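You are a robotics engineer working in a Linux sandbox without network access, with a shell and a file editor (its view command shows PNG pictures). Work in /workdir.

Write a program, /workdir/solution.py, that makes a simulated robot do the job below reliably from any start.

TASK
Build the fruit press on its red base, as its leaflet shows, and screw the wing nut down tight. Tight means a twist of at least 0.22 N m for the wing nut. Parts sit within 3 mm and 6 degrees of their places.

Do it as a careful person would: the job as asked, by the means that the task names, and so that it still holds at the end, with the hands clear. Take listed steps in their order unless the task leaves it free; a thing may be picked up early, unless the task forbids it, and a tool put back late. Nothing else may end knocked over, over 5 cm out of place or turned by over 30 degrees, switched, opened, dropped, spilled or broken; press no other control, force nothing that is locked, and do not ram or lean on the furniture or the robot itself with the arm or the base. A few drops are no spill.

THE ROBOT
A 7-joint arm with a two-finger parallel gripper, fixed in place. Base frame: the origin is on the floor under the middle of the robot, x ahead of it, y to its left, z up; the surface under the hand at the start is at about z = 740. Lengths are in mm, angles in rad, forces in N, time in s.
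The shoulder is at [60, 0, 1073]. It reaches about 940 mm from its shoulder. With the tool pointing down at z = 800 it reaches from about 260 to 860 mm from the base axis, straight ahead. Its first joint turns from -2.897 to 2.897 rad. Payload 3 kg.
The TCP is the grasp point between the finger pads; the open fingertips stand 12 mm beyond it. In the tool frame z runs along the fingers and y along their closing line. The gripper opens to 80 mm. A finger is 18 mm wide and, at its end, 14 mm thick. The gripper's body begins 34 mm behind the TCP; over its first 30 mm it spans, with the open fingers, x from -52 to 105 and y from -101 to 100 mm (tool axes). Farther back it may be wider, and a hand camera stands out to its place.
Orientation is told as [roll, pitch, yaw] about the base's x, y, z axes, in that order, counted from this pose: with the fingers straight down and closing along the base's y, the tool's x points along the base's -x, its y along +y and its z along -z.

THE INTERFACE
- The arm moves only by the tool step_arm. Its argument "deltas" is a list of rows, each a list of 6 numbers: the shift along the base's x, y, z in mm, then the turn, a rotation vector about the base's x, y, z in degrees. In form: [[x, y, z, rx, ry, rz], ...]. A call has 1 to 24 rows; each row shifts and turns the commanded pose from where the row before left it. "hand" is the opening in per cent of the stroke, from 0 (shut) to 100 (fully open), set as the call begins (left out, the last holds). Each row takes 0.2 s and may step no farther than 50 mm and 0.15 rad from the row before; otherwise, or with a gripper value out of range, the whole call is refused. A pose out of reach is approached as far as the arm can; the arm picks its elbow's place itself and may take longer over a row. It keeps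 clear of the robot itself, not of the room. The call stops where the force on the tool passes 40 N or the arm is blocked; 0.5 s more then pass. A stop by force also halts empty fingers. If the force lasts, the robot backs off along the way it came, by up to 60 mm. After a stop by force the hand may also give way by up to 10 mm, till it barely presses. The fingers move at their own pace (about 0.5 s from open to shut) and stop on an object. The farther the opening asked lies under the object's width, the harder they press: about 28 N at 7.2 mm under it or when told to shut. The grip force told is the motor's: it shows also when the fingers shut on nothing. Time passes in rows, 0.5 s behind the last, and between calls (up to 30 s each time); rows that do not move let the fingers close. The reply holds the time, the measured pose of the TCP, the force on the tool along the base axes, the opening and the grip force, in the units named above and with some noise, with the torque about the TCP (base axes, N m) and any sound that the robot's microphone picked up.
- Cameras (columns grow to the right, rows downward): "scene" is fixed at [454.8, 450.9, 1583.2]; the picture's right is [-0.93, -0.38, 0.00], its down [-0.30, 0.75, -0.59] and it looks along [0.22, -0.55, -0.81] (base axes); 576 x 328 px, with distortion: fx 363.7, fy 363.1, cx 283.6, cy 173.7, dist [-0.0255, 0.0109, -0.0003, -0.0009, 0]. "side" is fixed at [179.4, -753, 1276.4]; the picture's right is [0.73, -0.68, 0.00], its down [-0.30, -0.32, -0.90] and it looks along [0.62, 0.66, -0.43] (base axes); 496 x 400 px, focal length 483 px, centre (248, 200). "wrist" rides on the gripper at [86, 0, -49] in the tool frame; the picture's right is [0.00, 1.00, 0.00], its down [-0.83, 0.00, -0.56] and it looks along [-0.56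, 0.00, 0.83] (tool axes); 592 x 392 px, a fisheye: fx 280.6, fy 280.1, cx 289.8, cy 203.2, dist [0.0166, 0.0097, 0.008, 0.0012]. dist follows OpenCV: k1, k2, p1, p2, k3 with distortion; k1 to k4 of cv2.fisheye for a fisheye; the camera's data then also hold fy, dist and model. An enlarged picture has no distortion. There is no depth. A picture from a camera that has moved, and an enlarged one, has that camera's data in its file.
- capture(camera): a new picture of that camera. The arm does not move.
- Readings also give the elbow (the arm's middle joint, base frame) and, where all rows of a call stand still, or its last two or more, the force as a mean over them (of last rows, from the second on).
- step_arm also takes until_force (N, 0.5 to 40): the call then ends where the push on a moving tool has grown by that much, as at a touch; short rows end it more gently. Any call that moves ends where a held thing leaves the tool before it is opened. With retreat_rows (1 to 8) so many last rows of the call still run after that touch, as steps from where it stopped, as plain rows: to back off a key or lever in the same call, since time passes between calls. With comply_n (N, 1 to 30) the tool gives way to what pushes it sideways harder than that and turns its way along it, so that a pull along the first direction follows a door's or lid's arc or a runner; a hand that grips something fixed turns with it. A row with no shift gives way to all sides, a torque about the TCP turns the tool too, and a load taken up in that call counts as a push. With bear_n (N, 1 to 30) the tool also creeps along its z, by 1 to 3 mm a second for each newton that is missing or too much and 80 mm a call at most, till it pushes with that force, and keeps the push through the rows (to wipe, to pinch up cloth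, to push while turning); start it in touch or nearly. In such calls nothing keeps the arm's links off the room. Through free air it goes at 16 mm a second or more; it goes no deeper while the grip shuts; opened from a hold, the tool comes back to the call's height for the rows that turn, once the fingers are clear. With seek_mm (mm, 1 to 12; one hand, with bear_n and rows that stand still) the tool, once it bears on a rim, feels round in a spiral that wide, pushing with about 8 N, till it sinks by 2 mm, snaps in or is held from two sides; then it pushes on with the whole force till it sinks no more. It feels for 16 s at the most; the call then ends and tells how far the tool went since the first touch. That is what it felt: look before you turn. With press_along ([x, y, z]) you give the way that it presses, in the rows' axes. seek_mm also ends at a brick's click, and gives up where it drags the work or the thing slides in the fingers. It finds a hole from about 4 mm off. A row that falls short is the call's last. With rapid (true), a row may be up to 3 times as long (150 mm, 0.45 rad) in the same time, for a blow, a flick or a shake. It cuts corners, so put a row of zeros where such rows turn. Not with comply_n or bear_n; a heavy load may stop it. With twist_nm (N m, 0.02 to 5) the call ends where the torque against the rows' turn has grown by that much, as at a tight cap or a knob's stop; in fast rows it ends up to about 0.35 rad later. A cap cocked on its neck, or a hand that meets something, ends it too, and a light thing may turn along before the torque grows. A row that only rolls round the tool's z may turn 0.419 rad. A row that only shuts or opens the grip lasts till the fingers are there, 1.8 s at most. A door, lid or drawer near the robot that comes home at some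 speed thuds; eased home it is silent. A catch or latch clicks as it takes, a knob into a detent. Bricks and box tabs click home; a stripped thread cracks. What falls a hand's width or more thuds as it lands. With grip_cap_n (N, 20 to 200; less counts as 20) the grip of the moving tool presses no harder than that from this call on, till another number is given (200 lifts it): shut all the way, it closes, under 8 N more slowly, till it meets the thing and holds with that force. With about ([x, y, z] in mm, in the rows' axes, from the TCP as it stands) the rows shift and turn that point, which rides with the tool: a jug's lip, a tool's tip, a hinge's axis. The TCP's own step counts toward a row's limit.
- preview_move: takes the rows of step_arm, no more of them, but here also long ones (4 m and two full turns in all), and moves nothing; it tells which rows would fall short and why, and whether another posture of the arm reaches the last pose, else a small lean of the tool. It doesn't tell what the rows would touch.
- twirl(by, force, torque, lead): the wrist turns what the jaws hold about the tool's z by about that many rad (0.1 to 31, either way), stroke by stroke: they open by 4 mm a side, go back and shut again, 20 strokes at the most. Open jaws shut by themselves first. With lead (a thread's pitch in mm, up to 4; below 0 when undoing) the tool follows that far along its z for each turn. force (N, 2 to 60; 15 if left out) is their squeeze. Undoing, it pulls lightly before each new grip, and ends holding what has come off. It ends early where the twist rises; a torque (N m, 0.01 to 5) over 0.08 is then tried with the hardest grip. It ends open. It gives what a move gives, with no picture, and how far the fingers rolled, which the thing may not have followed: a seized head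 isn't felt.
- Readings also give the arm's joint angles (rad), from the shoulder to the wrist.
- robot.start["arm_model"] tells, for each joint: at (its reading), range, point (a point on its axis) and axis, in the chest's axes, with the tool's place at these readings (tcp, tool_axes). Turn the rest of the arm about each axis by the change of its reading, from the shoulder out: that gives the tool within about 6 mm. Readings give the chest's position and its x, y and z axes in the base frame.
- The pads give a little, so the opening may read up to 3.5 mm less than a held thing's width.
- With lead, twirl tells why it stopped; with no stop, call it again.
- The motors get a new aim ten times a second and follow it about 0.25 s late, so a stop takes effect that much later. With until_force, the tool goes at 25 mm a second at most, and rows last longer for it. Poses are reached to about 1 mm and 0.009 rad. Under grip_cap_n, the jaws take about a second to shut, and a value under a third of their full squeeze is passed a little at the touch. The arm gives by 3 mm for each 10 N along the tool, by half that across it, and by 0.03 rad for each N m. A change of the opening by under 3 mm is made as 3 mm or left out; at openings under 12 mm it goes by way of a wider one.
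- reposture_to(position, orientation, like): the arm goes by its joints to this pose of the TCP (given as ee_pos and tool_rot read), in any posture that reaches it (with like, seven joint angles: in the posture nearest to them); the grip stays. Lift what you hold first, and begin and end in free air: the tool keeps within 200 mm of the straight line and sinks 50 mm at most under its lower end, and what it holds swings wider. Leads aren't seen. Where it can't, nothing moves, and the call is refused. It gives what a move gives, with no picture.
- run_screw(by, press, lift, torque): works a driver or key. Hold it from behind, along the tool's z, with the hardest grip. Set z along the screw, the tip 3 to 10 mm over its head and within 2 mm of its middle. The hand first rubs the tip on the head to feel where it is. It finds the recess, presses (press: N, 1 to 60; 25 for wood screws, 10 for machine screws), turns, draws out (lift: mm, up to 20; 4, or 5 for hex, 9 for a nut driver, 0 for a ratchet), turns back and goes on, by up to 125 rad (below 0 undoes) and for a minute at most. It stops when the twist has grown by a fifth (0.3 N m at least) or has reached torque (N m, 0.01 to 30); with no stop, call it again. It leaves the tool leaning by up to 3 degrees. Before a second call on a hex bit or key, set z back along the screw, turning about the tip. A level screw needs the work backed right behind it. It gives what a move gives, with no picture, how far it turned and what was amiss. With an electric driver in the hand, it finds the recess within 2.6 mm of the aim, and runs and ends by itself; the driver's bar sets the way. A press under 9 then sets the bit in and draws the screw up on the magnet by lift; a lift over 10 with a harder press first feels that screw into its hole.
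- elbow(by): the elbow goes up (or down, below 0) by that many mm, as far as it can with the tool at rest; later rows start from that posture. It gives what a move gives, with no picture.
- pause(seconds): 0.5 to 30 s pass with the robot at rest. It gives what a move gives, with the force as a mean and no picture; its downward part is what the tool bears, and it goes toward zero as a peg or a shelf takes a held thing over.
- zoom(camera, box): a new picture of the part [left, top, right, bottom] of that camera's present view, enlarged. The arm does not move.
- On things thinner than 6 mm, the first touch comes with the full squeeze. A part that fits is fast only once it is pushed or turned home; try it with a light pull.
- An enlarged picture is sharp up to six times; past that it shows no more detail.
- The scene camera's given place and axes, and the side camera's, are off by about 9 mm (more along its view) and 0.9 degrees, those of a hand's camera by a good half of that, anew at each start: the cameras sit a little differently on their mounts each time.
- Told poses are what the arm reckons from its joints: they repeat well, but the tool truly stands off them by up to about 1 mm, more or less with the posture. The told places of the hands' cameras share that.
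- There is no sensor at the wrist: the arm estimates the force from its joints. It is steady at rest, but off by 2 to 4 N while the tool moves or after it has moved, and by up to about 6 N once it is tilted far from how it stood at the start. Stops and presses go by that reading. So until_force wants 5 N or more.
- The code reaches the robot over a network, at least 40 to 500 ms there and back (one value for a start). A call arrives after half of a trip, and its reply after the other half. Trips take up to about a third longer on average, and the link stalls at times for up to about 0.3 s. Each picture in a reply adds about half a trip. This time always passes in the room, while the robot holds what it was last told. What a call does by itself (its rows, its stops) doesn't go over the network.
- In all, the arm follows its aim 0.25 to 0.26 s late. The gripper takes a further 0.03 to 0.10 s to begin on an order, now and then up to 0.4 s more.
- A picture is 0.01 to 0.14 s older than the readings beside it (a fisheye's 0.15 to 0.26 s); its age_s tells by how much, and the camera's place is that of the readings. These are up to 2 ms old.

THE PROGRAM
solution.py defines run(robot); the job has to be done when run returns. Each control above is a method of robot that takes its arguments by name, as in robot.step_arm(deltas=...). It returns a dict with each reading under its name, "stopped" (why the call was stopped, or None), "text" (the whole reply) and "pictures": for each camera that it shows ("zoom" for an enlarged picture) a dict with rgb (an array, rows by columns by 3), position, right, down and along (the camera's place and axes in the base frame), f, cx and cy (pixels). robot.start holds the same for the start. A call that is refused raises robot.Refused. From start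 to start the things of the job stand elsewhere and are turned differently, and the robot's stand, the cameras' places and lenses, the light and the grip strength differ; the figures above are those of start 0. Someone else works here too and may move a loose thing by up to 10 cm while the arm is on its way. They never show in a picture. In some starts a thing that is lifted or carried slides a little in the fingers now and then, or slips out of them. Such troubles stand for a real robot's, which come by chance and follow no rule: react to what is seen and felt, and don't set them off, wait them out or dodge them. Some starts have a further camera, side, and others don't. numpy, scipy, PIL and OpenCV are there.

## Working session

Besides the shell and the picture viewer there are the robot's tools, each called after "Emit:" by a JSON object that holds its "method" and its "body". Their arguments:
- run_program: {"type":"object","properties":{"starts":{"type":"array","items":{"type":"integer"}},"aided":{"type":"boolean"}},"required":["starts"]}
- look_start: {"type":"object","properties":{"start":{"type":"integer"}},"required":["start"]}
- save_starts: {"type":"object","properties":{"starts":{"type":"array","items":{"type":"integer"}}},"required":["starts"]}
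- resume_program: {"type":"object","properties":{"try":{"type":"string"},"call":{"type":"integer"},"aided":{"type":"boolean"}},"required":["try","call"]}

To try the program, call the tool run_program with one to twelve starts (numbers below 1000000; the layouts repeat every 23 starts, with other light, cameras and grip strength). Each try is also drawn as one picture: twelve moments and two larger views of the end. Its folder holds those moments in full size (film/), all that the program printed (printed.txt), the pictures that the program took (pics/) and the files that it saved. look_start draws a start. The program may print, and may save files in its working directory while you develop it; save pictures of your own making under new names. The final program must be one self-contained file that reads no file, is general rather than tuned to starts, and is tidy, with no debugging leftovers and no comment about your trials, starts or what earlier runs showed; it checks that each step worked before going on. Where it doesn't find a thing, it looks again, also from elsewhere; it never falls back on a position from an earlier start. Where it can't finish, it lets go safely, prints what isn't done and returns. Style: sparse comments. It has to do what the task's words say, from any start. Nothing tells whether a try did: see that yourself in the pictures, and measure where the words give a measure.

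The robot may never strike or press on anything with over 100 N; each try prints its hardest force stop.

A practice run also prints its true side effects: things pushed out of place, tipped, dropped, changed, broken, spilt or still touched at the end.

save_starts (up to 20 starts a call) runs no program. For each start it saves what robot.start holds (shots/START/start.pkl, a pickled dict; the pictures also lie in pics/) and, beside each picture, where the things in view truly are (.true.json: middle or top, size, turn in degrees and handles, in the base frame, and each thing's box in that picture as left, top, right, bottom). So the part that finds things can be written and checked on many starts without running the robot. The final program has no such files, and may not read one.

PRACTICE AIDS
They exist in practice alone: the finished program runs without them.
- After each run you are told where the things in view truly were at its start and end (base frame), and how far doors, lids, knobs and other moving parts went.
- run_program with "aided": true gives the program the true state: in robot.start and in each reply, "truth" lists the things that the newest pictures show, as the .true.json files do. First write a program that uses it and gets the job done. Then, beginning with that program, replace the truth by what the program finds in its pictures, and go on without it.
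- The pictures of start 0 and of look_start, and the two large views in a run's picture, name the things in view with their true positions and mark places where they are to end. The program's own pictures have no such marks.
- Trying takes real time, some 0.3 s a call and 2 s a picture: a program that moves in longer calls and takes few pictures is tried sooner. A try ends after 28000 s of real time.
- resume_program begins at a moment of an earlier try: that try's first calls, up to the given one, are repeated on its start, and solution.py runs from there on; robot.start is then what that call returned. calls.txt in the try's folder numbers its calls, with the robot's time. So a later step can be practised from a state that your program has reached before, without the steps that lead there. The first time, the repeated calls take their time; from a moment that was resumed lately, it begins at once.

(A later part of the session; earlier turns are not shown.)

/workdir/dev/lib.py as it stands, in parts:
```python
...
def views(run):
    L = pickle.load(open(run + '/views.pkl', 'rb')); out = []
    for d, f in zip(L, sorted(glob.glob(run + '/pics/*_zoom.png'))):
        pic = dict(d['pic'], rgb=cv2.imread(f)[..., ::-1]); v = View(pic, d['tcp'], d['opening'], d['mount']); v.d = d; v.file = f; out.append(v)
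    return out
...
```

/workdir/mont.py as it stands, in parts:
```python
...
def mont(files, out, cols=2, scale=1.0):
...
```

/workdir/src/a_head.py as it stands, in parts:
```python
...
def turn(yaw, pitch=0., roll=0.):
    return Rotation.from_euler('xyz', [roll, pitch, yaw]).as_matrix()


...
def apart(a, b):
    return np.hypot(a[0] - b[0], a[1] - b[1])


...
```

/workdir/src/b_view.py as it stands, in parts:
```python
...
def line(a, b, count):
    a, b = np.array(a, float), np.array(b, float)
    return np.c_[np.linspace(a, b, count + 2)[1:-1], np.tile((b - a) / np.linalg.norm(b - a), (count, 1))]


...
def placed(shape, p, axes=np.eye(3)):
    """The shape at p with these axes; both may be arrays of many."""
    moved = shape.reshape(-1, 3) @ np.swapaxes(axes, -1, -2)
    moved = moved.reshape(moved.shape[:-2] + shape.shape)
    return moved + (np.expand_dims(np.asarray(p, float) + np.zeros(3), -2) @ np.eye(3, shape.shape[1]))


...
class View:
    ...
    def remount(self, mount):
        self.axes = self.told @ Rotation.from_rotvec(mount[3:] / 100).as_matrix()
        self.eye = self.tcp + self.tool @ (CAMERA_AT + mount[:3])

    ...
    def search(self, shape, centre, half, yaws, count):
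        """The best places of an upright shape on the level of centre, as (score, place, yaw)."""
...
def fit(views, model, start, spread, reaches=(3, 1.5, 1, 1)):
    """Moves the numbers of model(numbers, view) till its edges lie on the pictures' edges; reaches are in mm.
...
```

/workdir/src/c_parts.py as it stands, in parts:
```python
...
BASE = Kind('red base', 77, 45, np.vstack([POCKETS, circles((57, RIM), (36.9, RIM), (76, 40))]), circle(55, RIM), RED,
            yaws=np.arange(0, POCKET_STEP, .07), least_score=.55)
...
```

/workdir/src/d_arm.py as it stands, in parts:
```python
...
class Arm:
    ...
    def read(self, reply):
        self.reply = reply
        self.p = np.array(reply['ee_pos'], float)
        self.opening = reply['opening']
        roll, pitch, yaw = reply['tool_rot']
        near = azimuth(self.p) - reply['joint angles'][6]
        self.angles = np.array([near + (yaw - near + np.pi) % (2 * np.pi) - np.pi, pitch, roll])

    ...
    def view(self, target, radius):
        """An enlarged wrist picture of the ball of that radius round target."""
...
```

```bash
cd /workdir; cat src/f_job.py src/z_dbg.py dev/lib.py
```

```text
# ---------------------------------------------------------------- the job

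PITCHES = 0., -.1, .1, -.2, .2, -.3, .3, -.4, .4, -.5
LEAD, THREAD_START, TIGHT = 1.75 / (2 * np.pi), 139., .6
ROUND_ABOUT = [(0, 0)] + [tuple(r * heading(a)[:2]) for r in (1.6, 3.2) for a in np.arange(6) * 1.05 + r]


class Press:
    def __init__(self, robot):
        self.arm = Arm(robot)
        self.bench = Bench(self.arm)
        self.filled = []

    def build(self):
        self.to_do = [('find the parts', self.find_parts), ('strainer', lambda: self.fit_ring(STRAINER))]
        self.to_do += [(f'stave {n + 1}', self.fit_stave) for n in range(10)]
        self.to_do += [(kind.name, lambda kind=kind: self.fit_ring(kind)) for kind in (PLATE, HOOP, BLOCK, BLOCK, COLLAR, NUT)]
        self.to_do += [('tighten the wing nut', self.tighten)]
        load_state(self)  #dbg
        while self.to_do:
            name, step = self.to_do[0]
            save_state(self)  #dbg
            for _ in range(6):
                try:
                    step()
                    break
                except Missed as why:
                    print(f'{name}: {why}; trying again')
                    self.arm.rise(self.bench.table + CLEAR)
                    if isinstance(why, Dropped):
                        self.bench.look_round(why.where)
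            else:
                raise GiveUp(f'{name} failed again and again')
            self.to_do.pop(0)

    def find_parts(self):
        bench = self.bench
        self.arm.rise(bench.table + 330)
        if bench.base is None:
            bench.find_base()
        for attempt in range(3):
            bench.survey(attempt)
            if bench.rack is not None:
                return
        raise GiveUp('the rack of staves was not found')

    # ------------------------------------------------------------ in the hand

    def holds(self, kind):
        return -3.5 < self.arm.opening - kind.width < 2

    def inspect(self, hold):
        """Measures how the part now sits in the fingers."""
        arm, kind = self.arm, hold.kind
        if not self.holds(kind):
            raise Dropped(arm.p)
        middle = arm.p + turn(arm.angles[0]) @ (hold.offset * [1, 1, .45])
        seen, share = hold.measured(arm.view(middle, max(kind.radius + 15, kind.height * .7)))
        dbg('held', kind.name, seen.offset - hold.offset, '%.1f deg %.2f' % (57.3 * (seen.pitch - hold.pitch), share))  #dbg
        return seen if share > .5 else hold

    def insert(self, hold, yaw, mouth, seat, hover, enough):
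        """Lowers the held part through mouth, as near to its seat as the hand gets, and lets go."""
        arm, bench = self.arm, self.bench
        bench.travel(hold.tcp(mouth + UP * hover, yaw), (yaw, hold.pitch, 0), hang=-hold.offset[2])
        for asides in ROUND_ABOUT[:1], ROUND_ABOUT[:7], ROUND_ABOUT:
            hold = self.inspect(hold)
            angles, top = (yaw, hold.pitch, 0), hold.tcp(mouth + UP * 4, yaw)
            arm.go(top + UP * (hover - 4), angles)
            arm.go(top + UP * 6)
            depth = top[2] - bench.lowest(hold.tcp(seat, yaw), angles, hold.kind.width + 4.5)
            if arm.feel_in(top, depth, min(4 + enough, depth - 1), asides):
                dbg('release', arm.p, '%.1f of %.1f' % (top[2] - 4 - arm.p[2], depth - 4))  #dbg
                if not self.holds(hold.kind):
                    raise Dropped(arm.p)
                arm.grip(arm.opening + 4.5)
                arm.shift(UP * 16, pace=8)
                return
            arm.go(top + UP * (hover - 4))
        raise GiveUp(f'the {hold.kind.name} does not go into its place')

    # ------------------------------------------------------------ parts that go over the spindle

    def plan_grip(self, part):
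        """The TCP's place, the hand's angles and the opening that take the part with the most room."""
        bench, kind = self.bench, part.kind
        posts, options = bench.posts(skip=[part]), []
        yaws = yaws_like(part.yaw, np.pi, part.p) if kind is NUT else yaws_like(azimuth(part.p), np.pi / 12, part.p)
        for yaw, pitch, aside in product(yaws, PITCHES, (-46.5, 46.5) if kind is HOOP else (0,)):
            p, angles = part.p + turn(yaw) @ [0, aside, kind.grip_height + dip(pitch) - 12], (yaw, pitch, 0.)
            if reachable(p, angles) and reachable(level(p, bench.table + CLEAR), angles):
                outward = np.abs(hand_points(p, angles, 0)[:, 1] - bench.base.p[1]).max()
                for play in (16, 8):
                    room = bench.room(p, angles, kind.width + play, posts)
                    cost = (14 * abs(pitch) + .4 * abs(yaw - azimuth(p)) - min(room, 9) - play / 8
                            + max(outward - 480, 0) / 15 + 20 * (room < 2))
                    options.append((cost, room, p, angles, kind.width + play))
        if not options:
            raise GiveUp(f'the {kind.name} is out of reach')
        dbg('grip', kind.name, *(np.round(v, 2) for v in min(options, key=lambda option: option[0])))  #dbg
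        return min(options, key=lambda option: option[0])[2:]

    def fetch(self, kind):
        arm, bench = self.arm, self.bench
        part = bench.locate(kind)
        p, angles, opening = self.plan_grip(part)
        bench.travel(p + UP * 30, angles, opening=opening)
        view = arm.view(part.p + UP * kind.height / 2, kind.radius + 12)
        x, share = fit([view], lambda x, _: placed(kind.shape, level(x, bench.table), turn(x[2])),
                       [*part.p[:2], part.yaw], [3, 3, .1])
        dbg('last look', x - [*part.p[:2], part.yaw], round(share, 2))  #dbg
        bench.loose.remove(part)
        foot = level(x, bench.table)
        p = p + foot - part.p
        if share > .45:
            arm.go(level(p, arm.aim[2] - 6))
            if arm.go(p, pace=5, until_force=7):
                arm.grip(0)
                if self.holds(kind):
                    hold = Hold(kind, (foot - arm.p) @ turn(arm.angles[0]), arm.angles[1])
                    hold.offset[1] = round(hold.offset[1] / 46.5) * 46.5
                    self.lift(Part(kind, foot))
                    return hold
                arm.grip(opening)
        arm.rise(bench.table + 100)
        bench.look_round(part.p)
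        raise Missed('it could not be taken where it was last seen')

    def lift(self, part):
        """Lifts the gripped part, drawing it out from under the base's rim or spout first."""
        self.arm.shift(UP * 3)
        for x, y, radius, top in self.bench.fixed[1:4]:
            overlap = radius + part.kind.radius + 2 - apart(part.p, (x, y))
            if overlap > 0:
                way = overlap * level(part.p - [x, y, 0], 0) / apart(part.p, (x, y))
                dbg('drawn out', way)  #dbg
                self.arm.shift(way, pace=5)
                part.p = part.p + way
        self.arm.shift(UP * 40, pace=14)

    def fit_ring(self, kind):
        arm, bench = self.arm, self.bench
        seat = kind.seats[-bench.wanted[kind]]
        hold = self.fetch(kind)
        mouth = bench.on_base(POCKET_FLOOR + STAVE.height if kind is HOOP else TIP)
        hover, enough = (60, -4) if kind is HOOP else (14, 10)
        self.insert(hold, self.spindle_yaw(hold), mouth, bench.on_base(seat + .5), hover, enough)
        arm.rise(bench.table + CLEAR)
        bench.wanted[kind] -= 1
        if kind is HOOP:
            bench.fixed += posts_of(Part(HOOP, bench.on_base(seat)))
        if kind is not NUT:
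            self.check_seat(kind, seat)

    def spindle_yaw(self, hold):
        bench = self.bench
        for swing in sorted(np.arange(-6, 11) * .3, key=abs):
            yaw = azimuth(bench.base.p) + swing
            if all(reachable(hold.tcp(bench.on_base(TIP + 45), yaw), (yaw, hold.pitch + more, 0)) for more in (-.05, .05)):
                return yaw
        raise GiveUp('the spindle is out of reach')

    def check_seat(self, kind, seat):
        bench = self.bench
        foot = bench.on_base(seat)
        view = bench.look(foot + UP * kind.height, kind.radius + 15, TIP + 130 - seat, self.arm.angles[0], .3)
        x, share = fit([view], lambda x, _: placed(kind.shape, x), foot, [.1, .1, 4], (2, 1, 1))
        dbg('seat', kind.name, x - foot, round(share, 2), view.colour(placed(kind.face, x)[:, :3]))  #dbg

    # ------------------------------------------------------------ staves

    def plan_stave(self):
        """The next stave and pocket, with the hand's angles at both. Every other pocket is filled first."""
        bench, options = self.bench, []
        free = [k for k in range(10) if k not in self.filled]
        lone = [k for k in free if not self.filled or (k - self.filled[0]) % 2 == 0]
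        depth = 14 if lone else 9
        for stave in bench.racked:
            mates = [other for other in bench.racked if other is not stave and apart(other.p, stave.p) < 42]
            if len(mates) > 1:
                continue
            posts = bench.posts(skip=bench.racked)
            for yaw, pitch in product(yaws_like(stave.yaw, np.pi, stave.p), PITCHES[:7]):
                p, angles = stave.p + UP * (STAVE.height + 12 * np.cos(pitch) - depth), (yaw, pitch, 0.)
                if not (reachable(p, angles) and reachable(level(p, bench.table + CLEAR), angles)):
                    continue
                room = bench.room(p, angles, 26, posts)
                hold = Hold(STAVE, stave.p - p, pitch)
                for k in lone or free:
                    floor, outward = bench.pocket(k)
                    for turned in yaws_like(outward, np.pi, floor):
                        if reachable(hold.tcp(floor + UP * 60, turned), (turned, pitch, 0)):
                            inward = np.cos(turned - outward) > 0
                            cost = (10 * abs(pitch) + 3 * inward + 40 * max(pitch * (-1 if inward else 1), 0) - min(room, 6)
                                    + 30 * (room < 2) + .5 * abs(yaw - azimuth(p)) + apart(p, SHOULDER) / 100)
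                            options.append((cost, room, stave, mates, angles, hold, k, turned))
        if not options:
            raise GiveUp('no stave is within reach')
        best = min(options, key=lambda option: option[0])
        dbg('stave', best[2].p, np.round(best[4], 2), 'room %.1f' % best[1], 'pocket', best[6], round(best[7], 2))  #dbg
        return best[2:]

    def fit_stave(self):
        arm, bench = self.arm, self.bench
        stave, mates, angles, hold, k, yaw = self.plan_stave()
        floor, _ = bench.pocket(k)
        try:
            self.take_stave(stave, mates, angles, hold)
            self.insert(hold, yaw, level(floor, bench.table + RIM), floor + UP * 2, 70, 2.5)
        except Dropped:
            bench.racked.append(stave)
            raise
        arm.rise(bench.table + CLEAR)
        view = arm.view(floor + UP * 75, 30)
        x, share = fit([view], lambda x, _: placed(STAVE_TOP, x[:3], turn(x[3])), [*floor, yaw], [2, 2, 2, .05])
        dbg('stands', (x[:3] - floor) @ turn(yaw), round(share, 2))  #dbg
        self.filled.append(k)
        bench.fixed += posts_of(Part(STAVE, floor, yaw))

    def take_stave(self, stave, mates, angles, hold):
        """Takes a stave by its narrow sides; the gap to the next one is only 2 mm wider than a finger."""
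        arm, bench, yaw = self.arm, self.bench, angles[0]
        depth = STAVE.height + hold.offset[2] + dip(hold.pitch)
        bench.travel(hold.tcp(stave.p + UP * 38, yaw), angles, opening=26)
        view = arm.view(stave.p + UP * 72, 32)
        x, share = max((fit([view], lambda x, _: placed(STAVE_TOP, level(x, stave.p[2]), turn(x[2])),
                            [*(stave.p + turn(yaw) @ [0, aside, 0])[:2], yaw], [2, 2, .03]) for aside in (0, -1.5, 1.5)),
                       key=lambda result: result[1])
        dbg('last look', (level(x, stave.p[2]) - stave.p) @ turn(yaw), round(share, 2))  #dbg
        if share < .5:
            raise Missed('the stave is not where it was seen')
        stave.p = level(x, stave.p[2])
        away = -np.sign((mates[0].p - stave.p) @ turn(yaw)[:, 1]) if mates else 0
        asides = [(0, away * (arm.opening / 2 - 11.85) + more) for more in (0, .8, -.8, 1.6, -1.6)]
        if not arm.feel_in(hold.tcp(stave.p + UP * (depth + 4), yaw), depth + 4, depth + 1, asides):
            raise Missed('the fingers do not go down beside the stave')
        arm.grip(0)
        if not self.holds(STAVE):
            arm.grip(26)
            raise Missed('the fingers shut on no stave')
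        hold.offset = (stave.p - arm.p) @ turn(yaw) * [1, 0, 1]
        bench.racked.remove(stave)
        arm.shift(UP * 24, pace=8)

    # ------------------------------------------------------------ the wing nut

    def see_nut(self, height):
        """The nut's foot height over the table and its wings' direction."""
        arm, bench = self.arm, self.bench
        view = arm.view(bench.on_base(height + 16), 40)

        def model(x, _):
            foot = bench.on_base(x[0])
            return np.vstack([placed(circle(11.6, 22), foot), outline(placed(WINGS, foot, turn(x[1])), view.eye)])

        guesses = list(product(height + np.arange(-4, 4.1, .8), np.arange(0, np.pi, .04)))
        scores = view.agreement(np.array([model(x, view) for x in guesses]))
        x, share = fit([view], model, guesses[scores.argmax()], [3, .1], (1.5, 1, 1))
        dbg('nut', x[0], (x[1] - arm.angles[0] + 1.57) % np.pi - 1.57, round(scores.max(), 2), round(share, 2))  #dbg
        return x

    def stroke(self, height, wings):
        """Grips the nut's hub and turns as far as the wrist goes; tells whether the nut came tight."""
        arm, bench = self.arm, self.bench
        yaw, grip = yaws_like(wings, np.pi, bench.base.p)[-1], bench.on_base(height + 16)
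        sweep = yaw - azimuth(grip) - YAW_RANGE[0] - .2
        arm.go(level(grip, arm.p[2]), (yaw, 0, 0))
        arm.go(grip, pace=12, until_force=10)
        arm.grip(0)
        if not self.holds(NUT):
            arm.grip(72)
            raise Missed('the fingers did not shut on the hub')

        def wind(by, **options):
            arm.shift(-UP * LEAD * by, angles=arm.aim[3:] - [by, 0, 0], twist=.25, **options)

        loose = min(sweep, (height - NUT.seats[0] - 1) / LEAD)
        if loose > 0:
            wind(loose, **(dict(bear_n=5) if height > THREAD_START else dict(twist_nm=.6)))
        tight = False
        for _ in range(int((sweep - yaw + arm.angles[0]) / .1)):
            wind(.1)
            dbg('  wind %.2f' % arm.angles[0], arm.reply['wrist_torque'], arm.reply['contact_force'], arm.opening, arm.reply['finger_force'])  #dbg
            if arm.reply['wrist_torque'][2] > TIGHT:
                arm.shift(0, rows=3)
                dbg('  rest', arm.reply['wrist_torque'])  #dbg
                tight = arm.reply['wrist_torque'][2] > TIGHT
                if tight:
                    break
        arm.grip(72)
        dbg('stroke', arm.p, round(yaw - arm.angles[0], 2), arm.reply['wrist_torque'], tight)  #dbg
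        return tight

    def tighten(self):
        arm, bench = self.arm, self.bench
        height, tight = THREAD_START + 1, False
        bench.travel(bench.on_base(CLEAR + 5), (arm.angles[0], 0, 0), opening=72)
        for _ in range(24):
            arm.go(bench.on_base(height + 50))
            height, wings = self.see_nut(height)
            if tight:
                return
            tight = self.stroke(height, wings)
        raise GiveUp('the wing nut does not come tight')


def run(robot):
    press = Press(robot)
    try:
        press.build()
        print('The press is built and its wing nut is tight.')
    except GiveUp as why:
        print(f'Stopped: {why}. Not done: ' + ', '.join(name for name, _ in press.to_do))
    press.arm.rise(press.bench.table + 260)
import pickle as _pickle, os as _os
np.set_printoptions(precision=2, suppress=True, linewidth=220)
_LOG = []
_KNOWN = ('clock','ee_pos','tool_rot','contact_force','wrist_torque','opening','finger_force','joint angles','elbow','chest position','chest axes',"joints allow a turn about the tool's z of",'mean force','truth','stops so far')
def note(arm, rows, options):
    r = arm.reply
    extra = [l[:90] for l in r['text'].split('\n') if l.split(':')[0] not in _KNOWN]
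    with open('moves.txt', 'a') as f:
        print('%.1f' % r['clock'], len(rows), np.sum(rows, 0).round(1), options, '->', arm.p, arm.angles, 'F', r['contact_force'], r['wrist_torque'], 'op', r['opening'], 'elb', r['elbow'], extra or '', file=f)
    if any('heard' in l or 'limit' in l or 'short' in l or 'blocked' in l for l in extra): dbg('  ! %.1f' % r['clock'], arm.p, extra)
def keep(arm, reply, target, radius):
    pic = {k: v for k, v in reply['pictures']['zoom'].items() if k != 'rgb'}
    _LOG.append(dict(pic=pic, tcp=arm.p, angles=arm.angles, opening=arm.opening, mount=arm.mount, target=target, radius=radius, truth=reply.get('truth'), clock=arm.reply['clock']))
    _pickle.dump(_LOG, open('views.pkl', 'wb'))
def dbg(*a):
    with open('log.txt', 'a') as f: print('[%d %.0f]' % (len(_LOG) - 1, _LOG[-1]['clock'] if _LOG else 0), *a, file=f)

def _src(v):
    if isinstance(v, Kind): return next(k for k, o in globals().items() if o is v and k.isupper())
    if isinstance(v, Part): return 'Part(%s)' % ', '.join('%s=%s' % (k, _src(o)) for k, o in vars(v).items())
    if isinstance(v, np.ndarray): return 'np.array(%r)' % v.tolist()
    if isinstance(v, dict): return '{%s}' % ', '.join('%s: %s' % (_src(k), _src(o)) for k, o in v.items())
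    if isinstance(v, list): return '[%s]' % ', '.join(map(_src, v))
    if isinstance(v, tuple): return '(%s,)' % ', '.join(map(_src, v))
    if isinstance(v, np.generic): return repr(v.item())
    return repr(v)
def save_state(press):
    press.arm.shift(0)
    state = dict(bench={k: v for k, v in vars(press.bench).items() if k != 'arm'}, mount=press.arm.mount, left=len(press.to_do),
                 press={k: v for k, v in vars(press).items() if k not in ('arm', 'bench', 'to_do')})
    with open('states.txt', 'a') as f: print(press.to_do[0][0], press.arm.reply['clock'], _src(state), sep='|', file=f)
RESUME = None
def load_state(press):
    if RESUME:
        state = eval(RESUME)
        vars(press.bench).update(state['bench']); vars(press).update(state['press']); press.arm.mount = state['mount']
        press.to_do = press.to_do[-state['left']:]
    if 'experiment' in globals(): experiment(press)
import glob, pickle, json, sys, time
for _n in sorted(glob.glob('/workdir/src/[a-y]_*.py')): exec(compile(open(_n).read(), _n, 'exec'))
np.set_printoptions(precision=2, suppress=True, linewidth=220)
sys.path.append('/workdir'); from mont import mont
def views(run):
    L = pickle.load(open(run + '/views.pkl', 'rb')); out = []
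    for d, f in zip(L, sorted(glob.glob(run + '/pics/*_zoom.png'))):
        pic = dict(d['pic'], rgb=cv2.imread(f)[..., ::-1]); v = View(pic, d['tcp'], d['opening'], d['mount']); v.d = d; v.file = f; out.append(v)
    return out
def truth(s):
    out = []
    for f in glob.glob('/workdir/shots/%d/pics/*.true.json' % s):
        for t in json.load(open(f))['things']:
            if not any(t['centre'] == o['centre'] for o in out): out.append(t)
    return out
def draw(v, shapes, scale=1, col=(0, 255, 0)):
    im = cv2.resize(v.rgb[..., ::-1].astype(np.uint8), None, fx=scale, fy=scale, interpolation=cv2.INTER_CUBIC).copy()
    for sh in shapes:
        for u, ok in zip((v.pixels(sh[:, :3]) + .5) * scale - .5, v.shows(sh[:, :3])):
            if np.all(abs(u) < 5000): cv2.circle(im, tuple(np.round(u * 16).astype(int)), 18, col if ok else (255, 0, 255), -1, cv2.LINE_AA, 4)
    return im
def dbg(*a): print(*a)
M1 = np.array([-2.85,-0.53,2.92,0.32,0.15,0.22])
def old(png, opening=80, mount=M1):
    d = json.load(open(png[:-4] + '.json')); d['rgb'] = cv2.imread(png)[..., ::-1]
    told = Rotation.from_matrix(np.array([d[k] for k in ('right', 'down', 'along')]).T).as_matrix()
    tcp = np.array(d['position']) - told @ CAMERA_AXES.T @ CAMERA_AT
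    return View(d, tcp, opening, np.r_[CAMERA_AXES @ mount[:3], mount[3:]] if CAMFRAME else mount)
CAMFRAME = True
```

View /workdir/start0/pics/000_scene.png

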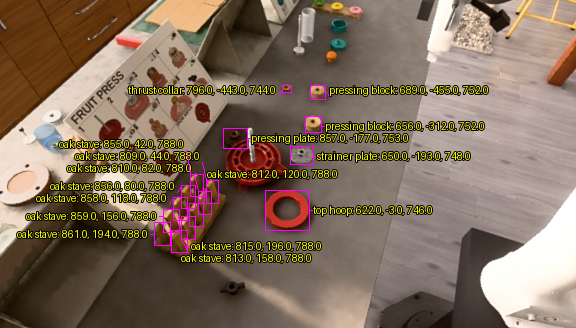

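```bash
cd /workdir; cat dev/x_cal.py; cat dev/x_drop.py; for s in 0 1 3 4 5 7 8 11; do echo $s; grep -E "calibrated|extra" runs/025_start$s/log.txt; done; ls runs/025_start0; nproc; cat mont.py
```

```text
def experiment(press):
    arm, bench = press.arm, press.bench
    arm.rise(bench.table + 330)
    bench.find_base()
    dbg('extra', len(_LOG))
    b = bench.base
    for distance, swing, lean, aside in ((260, 2.6, .1, 0), (250, 0, .3, 170), (250, 0, .3, -170), (175, 0, .65, 0), (175, -1.2, .65, 0), (175, 1.2, .65, 0), (450, 0, .3, 0), (230, 0, .39, 120), (230, 0, .39, -120)):
        bench.look(bench.on_base(RIM), 85, distance, azimuth(b.p) + swing, lean, aside)
    for op in (80, 22):
        arm.grip(op)
        arm.view(arm.p, 55 if op > 50 else 30)
    raise GiveUp('over')
def experiment(press):
    arm, bench = press.arm, press.bench
    press.find_parts()
    rng = np.random.default_rng(int(bench.base.p[0] * 7 + abs(bench.rack.p[1]) * 13))
    def things(): return arm.reply.get('truth') or []
    def drop(hold, name, height, fr):
        goal = hold.tcp(bench.on_base(height), arm.angles[0])
        arm.rise(goal[2])
        arm.go(arm.aim[:3] + fr * (goal - arm.aim[:3]), arm.aim[3:] + [rng.uniform(-.4, .4), 0, 0])
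        where = arm.p.copy()
        try: arm.shift((goal - where) / np.linalg.norm(goal - where + .01) * 40, opening=arm.opening + 8)
        except Dropped: pass
        arm.shift(0, rows=6)
        first = len(_LOG)
        centre = level(where, bench.table + 20)
        for swing, lean in ((0, .05), (-1.3, .45), (0, .6), (1.3, .45)):
            bench.look(centre, 190, 380, azimuth(centre) + swing, lean)
        dbg('DROP', name, first, where, 'from spindle %.0f' % apart(where, bench.base.p))
        save_state(press)
        return where
    def rings(kinds):
        for kind in kinds:
            for n in range(2):
                if not any(p.kind is kind for p in bench.loose): break
                try:
                    hold = press.fetch(kind)
                    d = apart(arm.p, bench.base.p)
                    where = drop(hold, kind.name, TIP + 22, rng.uniform(0, max(.05, 1 - 135 / d)) if n == 0 else rng.uniform(0, .9))
                    bench.look_round(where)
                except (Missed, GiveUp) as e:
                    dbg('missed', e); arm.rise(bench.table + CLEAR, opening=70)
    def staves(n):
        for _ in range(n):
            try:
                stave, mates, angles, hold, k, yaw = press.plan_stave()
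                press.take_stave(stave, mates, angles, hold)
                drop(hold, 'stave', 125, rng.uniform(0, .95))
            except (Missed, GiveUp) as e:
                dbg('missed', e); arm.rise(bench.table + CLEAR, opening=70)
                if stave in bench.racked: bench.racked.remove(stave)
    rings([STRAINER])
    for _ in range(3): press.fit_stave()
    staves(3)
    rings([PLATE, BLOCK, COLLAR, NUT, HOOP])
    staves(3)
    raise GiveUp('experiment over')
0
[6 35] calibrated [759.93 -99.89 739.74  -0.     3.94  -0.02  -7.78  -0.02  -0.76   0.08] 0.907517309594461
[6 35] extra 7
1
[6 34] calibrated [ 610.54 -150.08  739.55   -0.     -0.78   -2.75    2.98    0.23    0.13    0.39] 0.8659742828882295
[6 34] extra 7
3
[6 28] calibrated [ 709.82 -100.36  739.14   -0.      1.05   -2.6    13.89   -0.1    -0.3    -0.2 ] 0.9149821640903686
[6 28] extra 7
4
[7 38] calibrated [610.01 149.11 739.43   0.02  -3.43   3.13   1.21  -0.3   -0.32  -0.38] 0.8531157270029673
[7 38] extra 8
5
[7 32] calibrated [610.11 250.12 740.12   0.    -1.16  -2.44  -5.86   0.47  -1.1   -0.61] 0.8793273986152325
[7 32] extra 8
7
[6 35] calibrated [660.33  -0.62 740.68   0.     0.28  -2.3    0.35   0.79   0.7    0.01] 0.8827893175074184
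[6 35] extra 7
8
[6 30] calibrated [660.02 -99.88 739.7   -0.     8.04  -1.58  -4.13  -0.01   0.84   0.41] 0.8832838773491593
[6 30] extra 7
11
[6 32] calibrated [610.25  50.14 739.29   0.   -10.5    0.48   5.36  -0.37   0.39  -0.01] 0.8444309927360775
[6 32] extra 7
calls.txt
film
film.png
log.txt
moves.txt
pics
printed.txt
solution.py
views.pkl
2
import sys, cv2, numpy as np
def mont(files, out, cols=2, scale=1.0):
    ims=[cv2.imread(f) if isinstance(f,str) else f for f in files]
    ims=[cv2.resize(i,None,fx=scale,fy=scale,interpolation=cv2.INTER_CUBIC if scale>1 else cv2.INTER_AREA) for i in ims]
    h=max(i.shape[0] for i in ims); w=max(i.shape[1] for i in ims)
    rows=(len(ims)+cols-1)//cols
    M=np.zeros((rows*h,cols*w,3),np.uint8)
    for k,i in enumerate(ims):
        M[(k//cols)*h:(k//cols)*h+i.shape[0],(k%cols)*w:(k%cols)*w+i.shape[1]]=i
    cv2.imwrite(out,M)
if __name__=='__main__':
    mont(sys.argv[4:], sys.argv[1], int(sys.argv[2]), float(sys.argv[3]))
```

```bash
cd /workdir; cat > dev/t_cal.py <<'EOF'
exec(open('dev/lib.py').read())
TR={0:(760,-100),1:(610,-150),3:(710,-100),4:(610,150),5:(610,250),7:(660,0),8:(660,-100),11:(610,50)}
import re
def calib(V, x0, spread, reaches=(2,1.5,1,1)):
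    def model(x, view):
        view.remount(x[4:]); return placed(BASE.shape, x[:3], turn(x[3]))
    return fit(V, model, x0, spread, reaches)
for s in TR:
    run='runs/025_start%d'%s
    V=views(run); n=int(re.search(r'extra (\d+)',open(run+'/log.txt').read()).group(1))
    std=V[n-6:n]; ex=V[n:n+9]
    x0=np.r_[TR[s],740,0,ex[0].d['mount']]
    sp=[5,5,5,.1,5,5,5,1,1,1]
    print('start',s)
    for name,W in (('std',std),('all',std+ex),('std+170',std+ex[1:3]),('ex',ex),('pick',[std[i] for i in (0,2,3,5)]+[ex[i] for i in (1,2,4,5)])):
        x,sh=calib(W,x0,sp); x,sh=calib(W,x,sp)
        d=x-np.r_[TR[s],740,np.zeros(7)]; d[3]*=100
        print('  %-8s'%name,d,round(sh,2))
EOF
python3 dev/t_cal.py
```

```text
start 0
  std      [-0.07  0.12 -0.26 -0.23  3.95 -0.02 -7.78 -0.02 -0.75  0.04] 0.91
  all      [-0.08  0.15 -0.3  -0.    3.9  -0.41 -7.47 -0.04 -0.57 -0.13] 0.89
  std+170  [-0.08  0.12 -0.24 -0.02  3.93 -0.16 -7.52 -0.04 -0.65 -0.15] 0.88
  ex       [-0.07  0.16 -0.39  0.    3.9  -0.5  -7.3  -0.05 -0.54 -0.12] 0.88
  pick     [-0.04  0.13 -0.18 -0.03  3.84 -0.23 -7.56 -0.02 -0.63 -0.14] 0.87
start 1
  std      [ 0.54 -0.08 -0.45 -0.1  -0.78 -2.76  2.98  0.23  0.13  0.4 ] 0.87
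  all      [ 0.6  -0.13 -0.01 -0.09 -1.22 -2.22  2.47  0.35 -0.05  0.27] 0.85
  std+170  [ 0.55 -0.05 -0.37 -0.04 -0.88 -2.59  2.87  0.25  0.09  0.29] 0.84
  ex       [ 0.55 -0.12  0.39 -0.1  -1.37 -2.16  1.99  0.41 -0.08  0.26] 0.85
  pick     [ 0.69 -0.12  0.19 -0.08 -1.34 -2.28  2.27  0.38 -0.03  0.28] 0.85
start 3
  std      [-0.18 -0.35 -0.87 -0.16  1.04 -2.62 13.9  -0.1  -0.3  -0.13] 0.92
  all      [-0.2  -0.37 -0.59 -0.08  0.88 -2.71 13.64 -0.02 -0.26 -0.18] 0.89
  std+170  [-0.18 -0.35 -0.83 -0.08  1.01 -2.65 13.92 -0.1  -0.28 -0.2 ] 0.9
  ex       [-0.26 -0.38 -0.13 -0.08  0.75 -2.74 13.11  0.07 -0.25 -0.17] 0.87
  pick     [-0.25 -0.3  -0.87 -0.06  1.1  -2.71 13.98 -0.12 -0.25 -0.19] 0.89
start 4
  std      [ 0.02 -0.89 -0.55  1.52 -3.41  3.13  1.19 -0.31 -0.33 -0.35] 0.85
  all      [ 0.04 -0.62  0.09 -0.1  -3.38  1.61  0.6  -0.33 -0.13  1.42] 0.81
  std+170  [ 0.08 -0.89 -0.37  0.02 -3.35  2.89  1.18 -0.35 -0.58  1.12] 0.78
  ex       [-0.01 -0.51  0.11 -0.08 -3.46  1.66  0.67 -0.32 -0.14  1.44] 0.83
  pick     [ 0.11 -0.55 -1.24  0.97 -2.62  2.2   1.94 -0.61 -0.25  0.31] 0.71
start 5
  std      [ 0.12  0.12  0.12  0.22 -1.16 -2.43 -5.87  0.47 -1.08 -0.72] 0.88
  all      [ 0.13  0.12  0.11 -0.01 -1.36 -2.3  -5.84  0.56 -1.17 -0.5 ] 0.86
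  std+170  [ 0.11  0.12  0.13 -0.04 -1.16 -2.34 -5.82  0.47 -1.17 -0.48] 0.85
  ex       [ 0.11  0.15  0.2  -0.01 -1.46 -2.23 -5.92  0.6  -1.18 -0.5 ] 0.85
  pick     [ 0.05  0.14 -0.28 -0.   -1.09 -2.17 -5.29  0.44 -1.2  -0.49] 0.86
start 7
  std      [ 0.33 -0.62  0.68  0.1   0.28 -2.3   0.35  0.79  0.68  0.09] 0.88
  all      [ 0.45 -0.64  0.49 -0.04  0.38 -2.09  0.74  0.7   0.6   0.2 ] 0.85
  std+170  [ 0.35 -0.62  0.65 -0.01  0.33 -2.24  0.5   0.76  0.64  0.19] 0.85
  ex       [ 0.58 -0.66  0.16 -0.07  0.45 -2.05  1.19  0.63  0.6   0.21] 0.84
  pick     [ 0.39 -0.63  0.34 -0.01  0.25 -2.05  0.85  0.78  0.58  0.18] 0.84
start 8
  std      [ 0.03  0.12 -0.3  -0.16  8.04 -1.56 -4.12 -0.01  0.81  0.52] 0.89
  all      [ 0.09  0.12 -0.5  -0.04  7.83 -1.35 -3.99  0.06  0.76  0.36] 0.84
  std+170  [ 0.06  0.12 -0.33 -0.02  8.09 -1.43 -4.   -0.04  0.8   0.35] 0.85
  ex       [ 0.15  0.14 -0.69 -0.04  7.8  -1.34 -3.78  0.07  0.75  0.36] 0.82
  pick     [ 0.06  0.14 -1.28 -0.01  8.27 -1.54 -2.93 -0.12  0.83  0.36] 0.83
start 11
  std      [  0.24   0.11  -0.91   0.21 -10.62   0.59   5.63  -0.33   0.4   -0.21] 0.86
  all      [  0.31   0.07  -0.42   0.05 -10.29   0.87   5.39  -0.48   0.25  -0.09] 0.82
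  std+170  [  0.3    0.12  -0.93   0.02 -10.55   0.94   5.72  -0.39   0.21  -0.11] 0.81
  ex       [  0.31   0.04  -0.08   0.08 -10.36   0.88   5.1   -0.46   0.24  -0.1 ] 0.81
  pick     [  0.38   0.1   -0.1    0.04 -10.59   0.89   4.87  -0.36   0.21  -0.1 ] 0.82
```

```bash
cd /workdir; cat > dev/drops.py <<'EOF'
import re
def drops(starts=(1,3,4,6,7,8)):
    for s in starts:
        run='runs/024_start%d'%s
        V=views(run); states=[l.strip().split('|') for l in open(run+'/states.txt')]
        for l in open(run+'/log.txt'):
            m=re.match(r'\[(\d+) (\d+)\] DROP (.*?) (\d+) \[(.*?)\]',l)
            if m:
                i=int(m.group(4)); W=V[i:i+4]
                st=min(states,key=lambda t:abs(float(t[1])-W[-1].d['clock']))
                yield s,m.group(3),W,np.array(m.group(5).split(),float),eval(st[2])
EOF
cat > dev/t_list.py <<'EOF'
exec(open('dev/lib.py').read()); exec(open('dev/drops.py').read())
n=0
for s,name,W,where,st in drops():
    b=st['bench']
    T={}
    for v in W:
        for t in v.d['truth'] or []: T[(t['name'],tuple(t['centre']))]=t
    if n==0: print(list(T.values())[0])
    known=b['racked']+b['loose']
    c=[t for t in T.values() if name.split()[-1] in t['name']]
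    if name=='stave': c=[t for t in c if min([apart(t['centre'],k.p) for k in known]+[99])>4 and not (abs(apart(t['centre'],b['base'].p)-46)<3 and t.get('tilt',0)<5)]
    c.sort(key=lambda t:apart(t['centre'],where))
    print(n,s,name,where.round(),[(t['centre'],t.get('tilt'),t.get('yaw')) for t in c[:4]])
    n+=1
EOF
python3 dev/t_list.py; python3 -c "import cv2; print(cv2.__version__, cv2.createLineSegmentDetector())"
```

```text
{'name': 'oak stave', 'centre': [688.0, 187.0, 788.0], 'size': [10.0, 22.0, 85.0], 'yaw': 145.0, 'tilt': 0, 'foot_top_z': [746.0, 831.0]}
0 1 strainer [ 459. -238.  941.] [([473.0, -231.0, 748.0], 0, -68.0)]
1 1 strainer [ 508. -211.  941.] [([513.0, -206.0, 748.0], 0, -50.0)]
2 1 stave [627.  -9. 948.] [([681.0, -3.0, 745.0], 90, -71.0)]
3 1 stave [651.  35. 948.] [([671.0, 68.0, 802.0], 0, 159.0), ([681.0, -3.0, 745.0], 90, -71.0)]
4 1 pressing plate [ 563. -291.  948.] [([568.0, -279.0, 753.0], 0, -100.0), ([513.0, -206.0, 748.0], 0, -50.0)]
5 1 pressing plate [ 577. -248.  950.] [([513.0, -206.0, 748.0], 0, -50.0), ([546.0, -329.0, 753.0], 180, 65.0)]
6 1 pressing block [ 713. -208.  942.] [([711.0, -206.0, 752.0], 0, -131.0), ([655.0, -457.0, 752.0], 0, -127.0)]
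7 1 pressing block [ 656. -175.  942.] [([653.0, -174.0, 796.0], 0, -135.0), ([655.0, -457.0, 752.0], 0, -127.0)]
8 1 thrust collar [ 522. -459.  938.] [([527.0, -433.0, 744.0], 0, -111.0)]
9 1 thrust collar [ 551. -351.  937.] [([566.0, -382.0, 750.0], 24, -93.0)]
10 1 wing nut [477.   8. 940.] []
11 1 wing nut [499. -18. 941.] []
12 1 top hoop [ 414. -149.  941.] [([436.0, -108.0, 746.0], 0, 162.0)]
13 1 top hoop [ 447. -160.  941.] [([436.0, -132.0, 746.0], 0, 170.0)]
14 1 stave [649.  69. 948.] [([655.0, 107.0, 765.0], 90, -25.0), ([684.0, 95.0, 789.0], 5, 145.0), ([602.0, 14.0, 759.0], 108, 55.0), ([681.0, -3.0, 745.0], 90, -71.0)]
15 1 stave [636. -41. 948.] [([583.0, -31.0, 750.0], 90, 70.0), ([681.0, -3.0, 745.0], 90, -71.0), ([602.0, 16.0, 759.0], 111, 69.0), ([681.0, 97.0, 788.0], 0, 145.0)]
16 3 strainer [ 572. -150.  942.] [([576.0, -150.0, 748.0], 0, -145.0)]
17 3 strainer [ 598. -142.  942.] [([442.0, -302.0, 748.0], 0, 31.0)]
18 3 stave [708.  17. 947.] [([708.0, 8.0, 782.0], 0, 168.0)]
19 3 stave [716. -57. 947.] [([690.0, -90.0, 789.0], 90, 162.0), ([708.0, 8.0, 782.0], 0, 168.0)]
20 3 stave [712. -51. 947.] [([690.0, -91.0, 789.0], 90, 175.0), ([707.0, 8.0, 782.0], 0, 166.0), ([752.0, 13.0, 745.0], 90, 140.0)]
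21 3 pressing plate [ 612. -257.  949.] [([613.0, -255.0, 753.0], 0, -98.0), ([442.0, -302.0, 748.0], 0, 31.0)]
22 3 pressing plate [ 669. -166.  950.] [([594.0, -333.0, 753.0], 0, 60.0), ([442.0, -302.0, 748.0], 0, 31.0)]
23 3 pressing block [ 809. -204.  941.] [([807.0, -199.0, 752.0], 0, -84.0), ([782.0, -304.0, 752.0], 0, -103.0)]
24 3 pressing block [ 737. -178.  943.] [([807.0, -199.0, 752.0], 0, -84.0), ([772.0, -289.0, 752.0], 0, -91.0)]
25 3 thrust collar [ 753. -254.  940.] [([746.0, -235.0, 744.0], 0, -19.0)]
26 3 wing nut [606. 129. 941.] []
27 3 wing nut [656.  19. 941.] []
28 3 top hoop [531. -54. 940.] [([518.0, -9.0, 746.0], 0, -26.0)]
29 3 top hoop [558. -74. 941.] [([550.0, -32.0, 746.0], 0, -15.0)]
30 3 stave [719. -42. 947.] [([705.0, 8.0, 782.0], 0, 171.0), ([690.0, -89.0, 789.0], 90, 177.0), ([751.0, 18.0, 745.0], 90, -36.0), ([775.0, 3.0, 752.0], 98, -31.0)]
31 3 stave [716. -23. 947.] [([705.0, 8.0, 782.0], 0, 171.0), ([751.0, 18.0, 745.0], 90, -27.0), ([776.0, 2.0, 752.0], 98, -31.0), ([690.0, -89.0, 789.0], 90, 177.0)]
32 3 stave [735.  18. 947.] [([752.0, 18.0, 745.0], 90, -27.0), ([704.0, 8.0, 782.0], 0, 175.0), ([780.0, 16.0, 763.0], 95, -26.0), ([779.0, 0.0, 751.0], 97, -31.0)]
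33 4 strainer [478.  54. 944.] [([482.0, 57.0, 748.0], 0, 65.0)]
34 4 strainer [544. 102. 942.] [([435.0, -31.0, 748.0], 0, 78.0)]
35 6 strainer [473.  34. 940.] [([475.0, 34.0, 748.0], 0, -68.0)]
36 6 strainer [550.  42. 942.] [([501.0, 17.0, 765.0], 33, -57.0)]
37 6 stave [646. 173. 947.] [([561.0, 133.0, 745.0], 90, -79.0)]
38 6 stave [620.  70. 948.] [([618.0, 65.0, 812.0], 0, -142.0), ([561.0, 133.0, 745.0], 90, -79.0)]
39 6 stave [628. 217. 948.] [([628.0, 215.0, 802.0], 0, -129.0), ([561.0, 133.0, 745.0], 90, -79.0), ([618.0, 65.0, 812.0], 0, -142.0)]
40 6 pressing plate [ 655. -116.  948.] [([645.0, -87.0, 753.0], 0, 40.0), ([501.0, 17.0, 765.0], 33, -57.0)]
41 6 pressing plate [614.  33. 949.] [([501.0, 17.0, 765.0], 33, -57.0), ([555.0, -254.0, 753.0], 180, -44.0)]
42 6 pressing block [537. -31. 943.] [([466.0, -125.0, 764.0], 90, 69.0), ([614.0, -241.0, 752.0], 0, 141.0)]
43 6 pressing block [ 614. -157.  943.] [([613.0, -156.0, 752.0], 0, 125.0), ([466.0, -125.0, 764.0], 90, 69.0)]
44 6 thrust collar [ 742. -114.  938.] [([739.0, -111.0, 744.0], 0, 139.0)]
45 6 thrust collar [661. -14. 937.] [([786.0, -169.0, 744.0], 180, -70.0)]
46 6 top hoop [462. 110. 940.] [([456.0, 155.0, 746.0], 0, 154.0)]
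47 6 top hoop [553.  57. 940.] [([472.0, 304.0, 746.0], 180, 44.0)]
48 6 stave [624.  95. 947.] [([613.0, 63.0, 812.0], 0, -139.0), ([645.0, 26.0, 795.0], 90, -163.0), ([561.0, 133.0, 745.0], 90, -29.0), ([628.0, 215.0, 802.0], 0, -129.0)]
49 6 stave [655. 144. 948.] [([628.0, 216.0, 802.0], 0, -128.0), ([573.0, 180.0, 745.0], 90, 174.0), ([613.0, 63.0, 812.0], 0, -139.0), ([559.0, 131.0, 745.0], 90, -56.0)]
50 7 strainer [ 621. -146.  943.] [([622.0, -139.0, 772.0], 0, -41.0)]
51 7 stave [684.  75. 949.] [([655.0, 149.0, 751.0], 90, -158.0)]
52 7 stave [712.  51. 949.] [([655.0, 149.0, 751.0], 90, -158.0), ([768.0, 151.0, 771.0], 90, 6.0)]
53 7 stave [681.  75. 948.] [([652.0, 147.0, 751.0], 90, -153.0), ([666.0, 169.0, 745.0], 90, 48.0), ([768.0, 151.0, 771.0], 90, 6.0)]
54 7 pressing plate [ 693. -223.  951.] [([695.0, -212.0, 753.0], 0, 13.0), ([622.0, -139.0, 772.0], 0, -41.0)]
55 7 pressing plate [673. -87. 950.] [([622.0, -139.0, 772.0], 0, -41.0), ([732.0, -261.0, 753.0], 0, 4.0)]
56 7 pressing block [ 725. -124.  943.] [([705.0, -110.0, 752.0], 0, 75.0), ([633.0, -154.0, 752.0], 0, 49.0)]
57 7 pressing block [699. -96. 944.] [([633.0, -154.0, 752.0], 0, 49.0), ([748.0, -204.0, 752.0], 0, 34.0)]
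58 7 thrust collar [ 500. -163.  939.] [([505.0, -157.0, 744.0], 0, -114.0)]
59 7 thrust collar [ 558. -104.  938.] [([566.0, -94.0, 744.0], 0, -101.0)]
60 7 wing nut [596. 120. 942.] []
61 7 wing nut [609.  96. 941.] []
62 7 top hoop [522. -62. 941.] [([522.0, -22.0, 764.0], 19, -166.0)]
63 7 top hoop [624. -54. 942.] [([639.0, -7.0, 826.0], 42, -126.0)]
64 7 stave [732.  90. 948.] [([767.0, 151.0, 771.0], 90, 5.0), ([814.0, 56.0, 751.0], 90, -178.0), ([652.0, 147.0, 751.0], 90, -153.0), ([666.0, 169.0, 745.0], 90, 48.0)]
65 7 stave [681.  32. 949.] [([698.0, 21.0, 809.0], 53, 145.0), ([624.0, -23.0, 813.0], 6, -144.0), ([652.0, 147.0, 751.0], 90, -153.0), ([814.0, 56.0, 751.0], 90, -178.0)]
66 7 stave [766. 208. 948.] [([763.0, 208.0, 802.0], 0, -158.0), ([767.0, 151.0, 771.0], 90, 5.0), ([666.0, 169.0, 745.0], 90, 48.0), ([652.0, 147.0, 751.0], 90, -153.0)]
67 8 strainer [ 578. -392.  941.] [([579.0, -391.0, 748.0], 0, 24.0)]
68 8 strainer [ 634. -195.  942.] [([697.0, -117.0, 792.0], 180, -64.0)]
69 8 stave [696. 171. 948.] [([704.0, 191.0, 771.0], 90, 171.0), ([777.0, -74.0, 745.0], 90, -112.0)]
70 8 stave [740.  78. 947.] [([747.0, 28.0, 745.0], 90, 32.0), ([704.0, 191.0, 771.0], 90, 171.0), ([777.0, -74.0, 745.0], 90, -112.0)]
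71 8 stave [677.  41. 948.] [([675.0, 40.0, 782.0], 0, -167.0), ([747.0, 28.0, 745.0], 90, 32.0), ([704.0, 190.0, 771.0], 90, 171.0), ([777.0, -74.0, 745.0], 90, -112.0)]
72 8 pressing plate [ 580. -222.  951.] [([580.0, -221.0, 753.0], 0, 48.0), ([696.0, -117.0, 792.0], 180, -67.0)]
73 8 pressing plate [ 626. -150.  951.] [([630.0, -141.0, 797.0], 0, 34.0), ([696.0, -117.0, 792.0], 180, -67.0)]
74 8 pressing block [ 418. -169.  943.] [([425.0, -155.0, 752.0], 0, 111.0), ([753.0, -266.0, 752.0], 0, -124.0)]
75 8 pressing block [ 459. -147.  944.] [([482.0, -138.0, 752.0], 0, 135.0), ([753.0, -266.0, 752.0], 0, -124.0)]
76 8 thrust collar [ 663. -351.  937.] [([662.0, -341.0, 744.0], 0, -87.0)]
77 8 thrust collar [ 661. -150.  937.] [([671.0, -172.0, 785.0], 0, -54.0)]
78 8 top hoop [511. -51. 941.] [([514.0, -22.0, 746.0], 0, 123.0)]
79 8 top hoop [ 585. -107.  941.] [([374.0, 12.0, 746.0], 0, -54.0)]
80 8 stave [720.  86. 948.] [([747.0, 28.0, 745.0], 90, 32.0), ([675.0, 40.0, 782.0], 0, -167.0), ([784.0, 108.0, 759.0], 108, 0.0), ([799.0, 148.0, 756.0], 104, 0.0)]
81 8 stave [684. -11. 947.] [([683.0, -14.0, 782.0], 0, 164.0), ([675.0, 40.0, 782.0], 0, -167.0), ([747.0, 28.0, 745.0], 90, 32.0), ([777.0, -74.0, 745.0], 90, -112.0)]
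4.12.0 < cv2.LineSegmentDetector 0x7f6394458c10>
```

```bash
cd /workdir; cat > dev/t_seg.py <<'EOF'
exec(open('dev/lib.py').read()); exec(open('dev/drops.py').read())
D=list(drops((1,8)))
ims=[]
for i in (14,19+11):
    s,name,W,where,st=D[i]
    for v in W:
        segs=np.vstack([cv2.createLineSegmentDetector().detect(np.ascontiguousarray(v.soft[...,c]).astype(np.uint8))[0][:,0] for c in (0,2)])
        L=np.hypot(*(segs[:,:2]-segs[:,2:]).T)
        print(v.rgb.shape, v.f/380, len(segs), (L>10).sum(), (L>25).sum())
        im=v.rgb[...,::-1].astype(np.uint8).copy()
        for a in segs[L>10]: cv2.line(im,tuple(a[:2].round().astype(int)),tuple(a[2:].round().astype(int)),(0,255,0),1)
        ims.append(im)
mont([ims[k] for k in (0,1,2,4,5,7)],'pics/a.png',3,1.0)
EOF
python3 dev/t_seg.py
```

```text
(592, 592, 3) 1.324736842105263 717 566 225
(592, 592, 3) 1.324736842105263 868 660 217
(592, 592, 3) 1.3234210526315788 817 611 204
(592, 592, 3) 1.3223684210526316 611 505 215
(592, 592, 3) 1.3207894736842105 933 704 243
(592, 592, 3) 1.319736842105263 905 667 225
(592, 592, 3) 1.3244736842105262 1081 806 288
(592, 592, 3) 1.3234210526315788 1081 806 245
```

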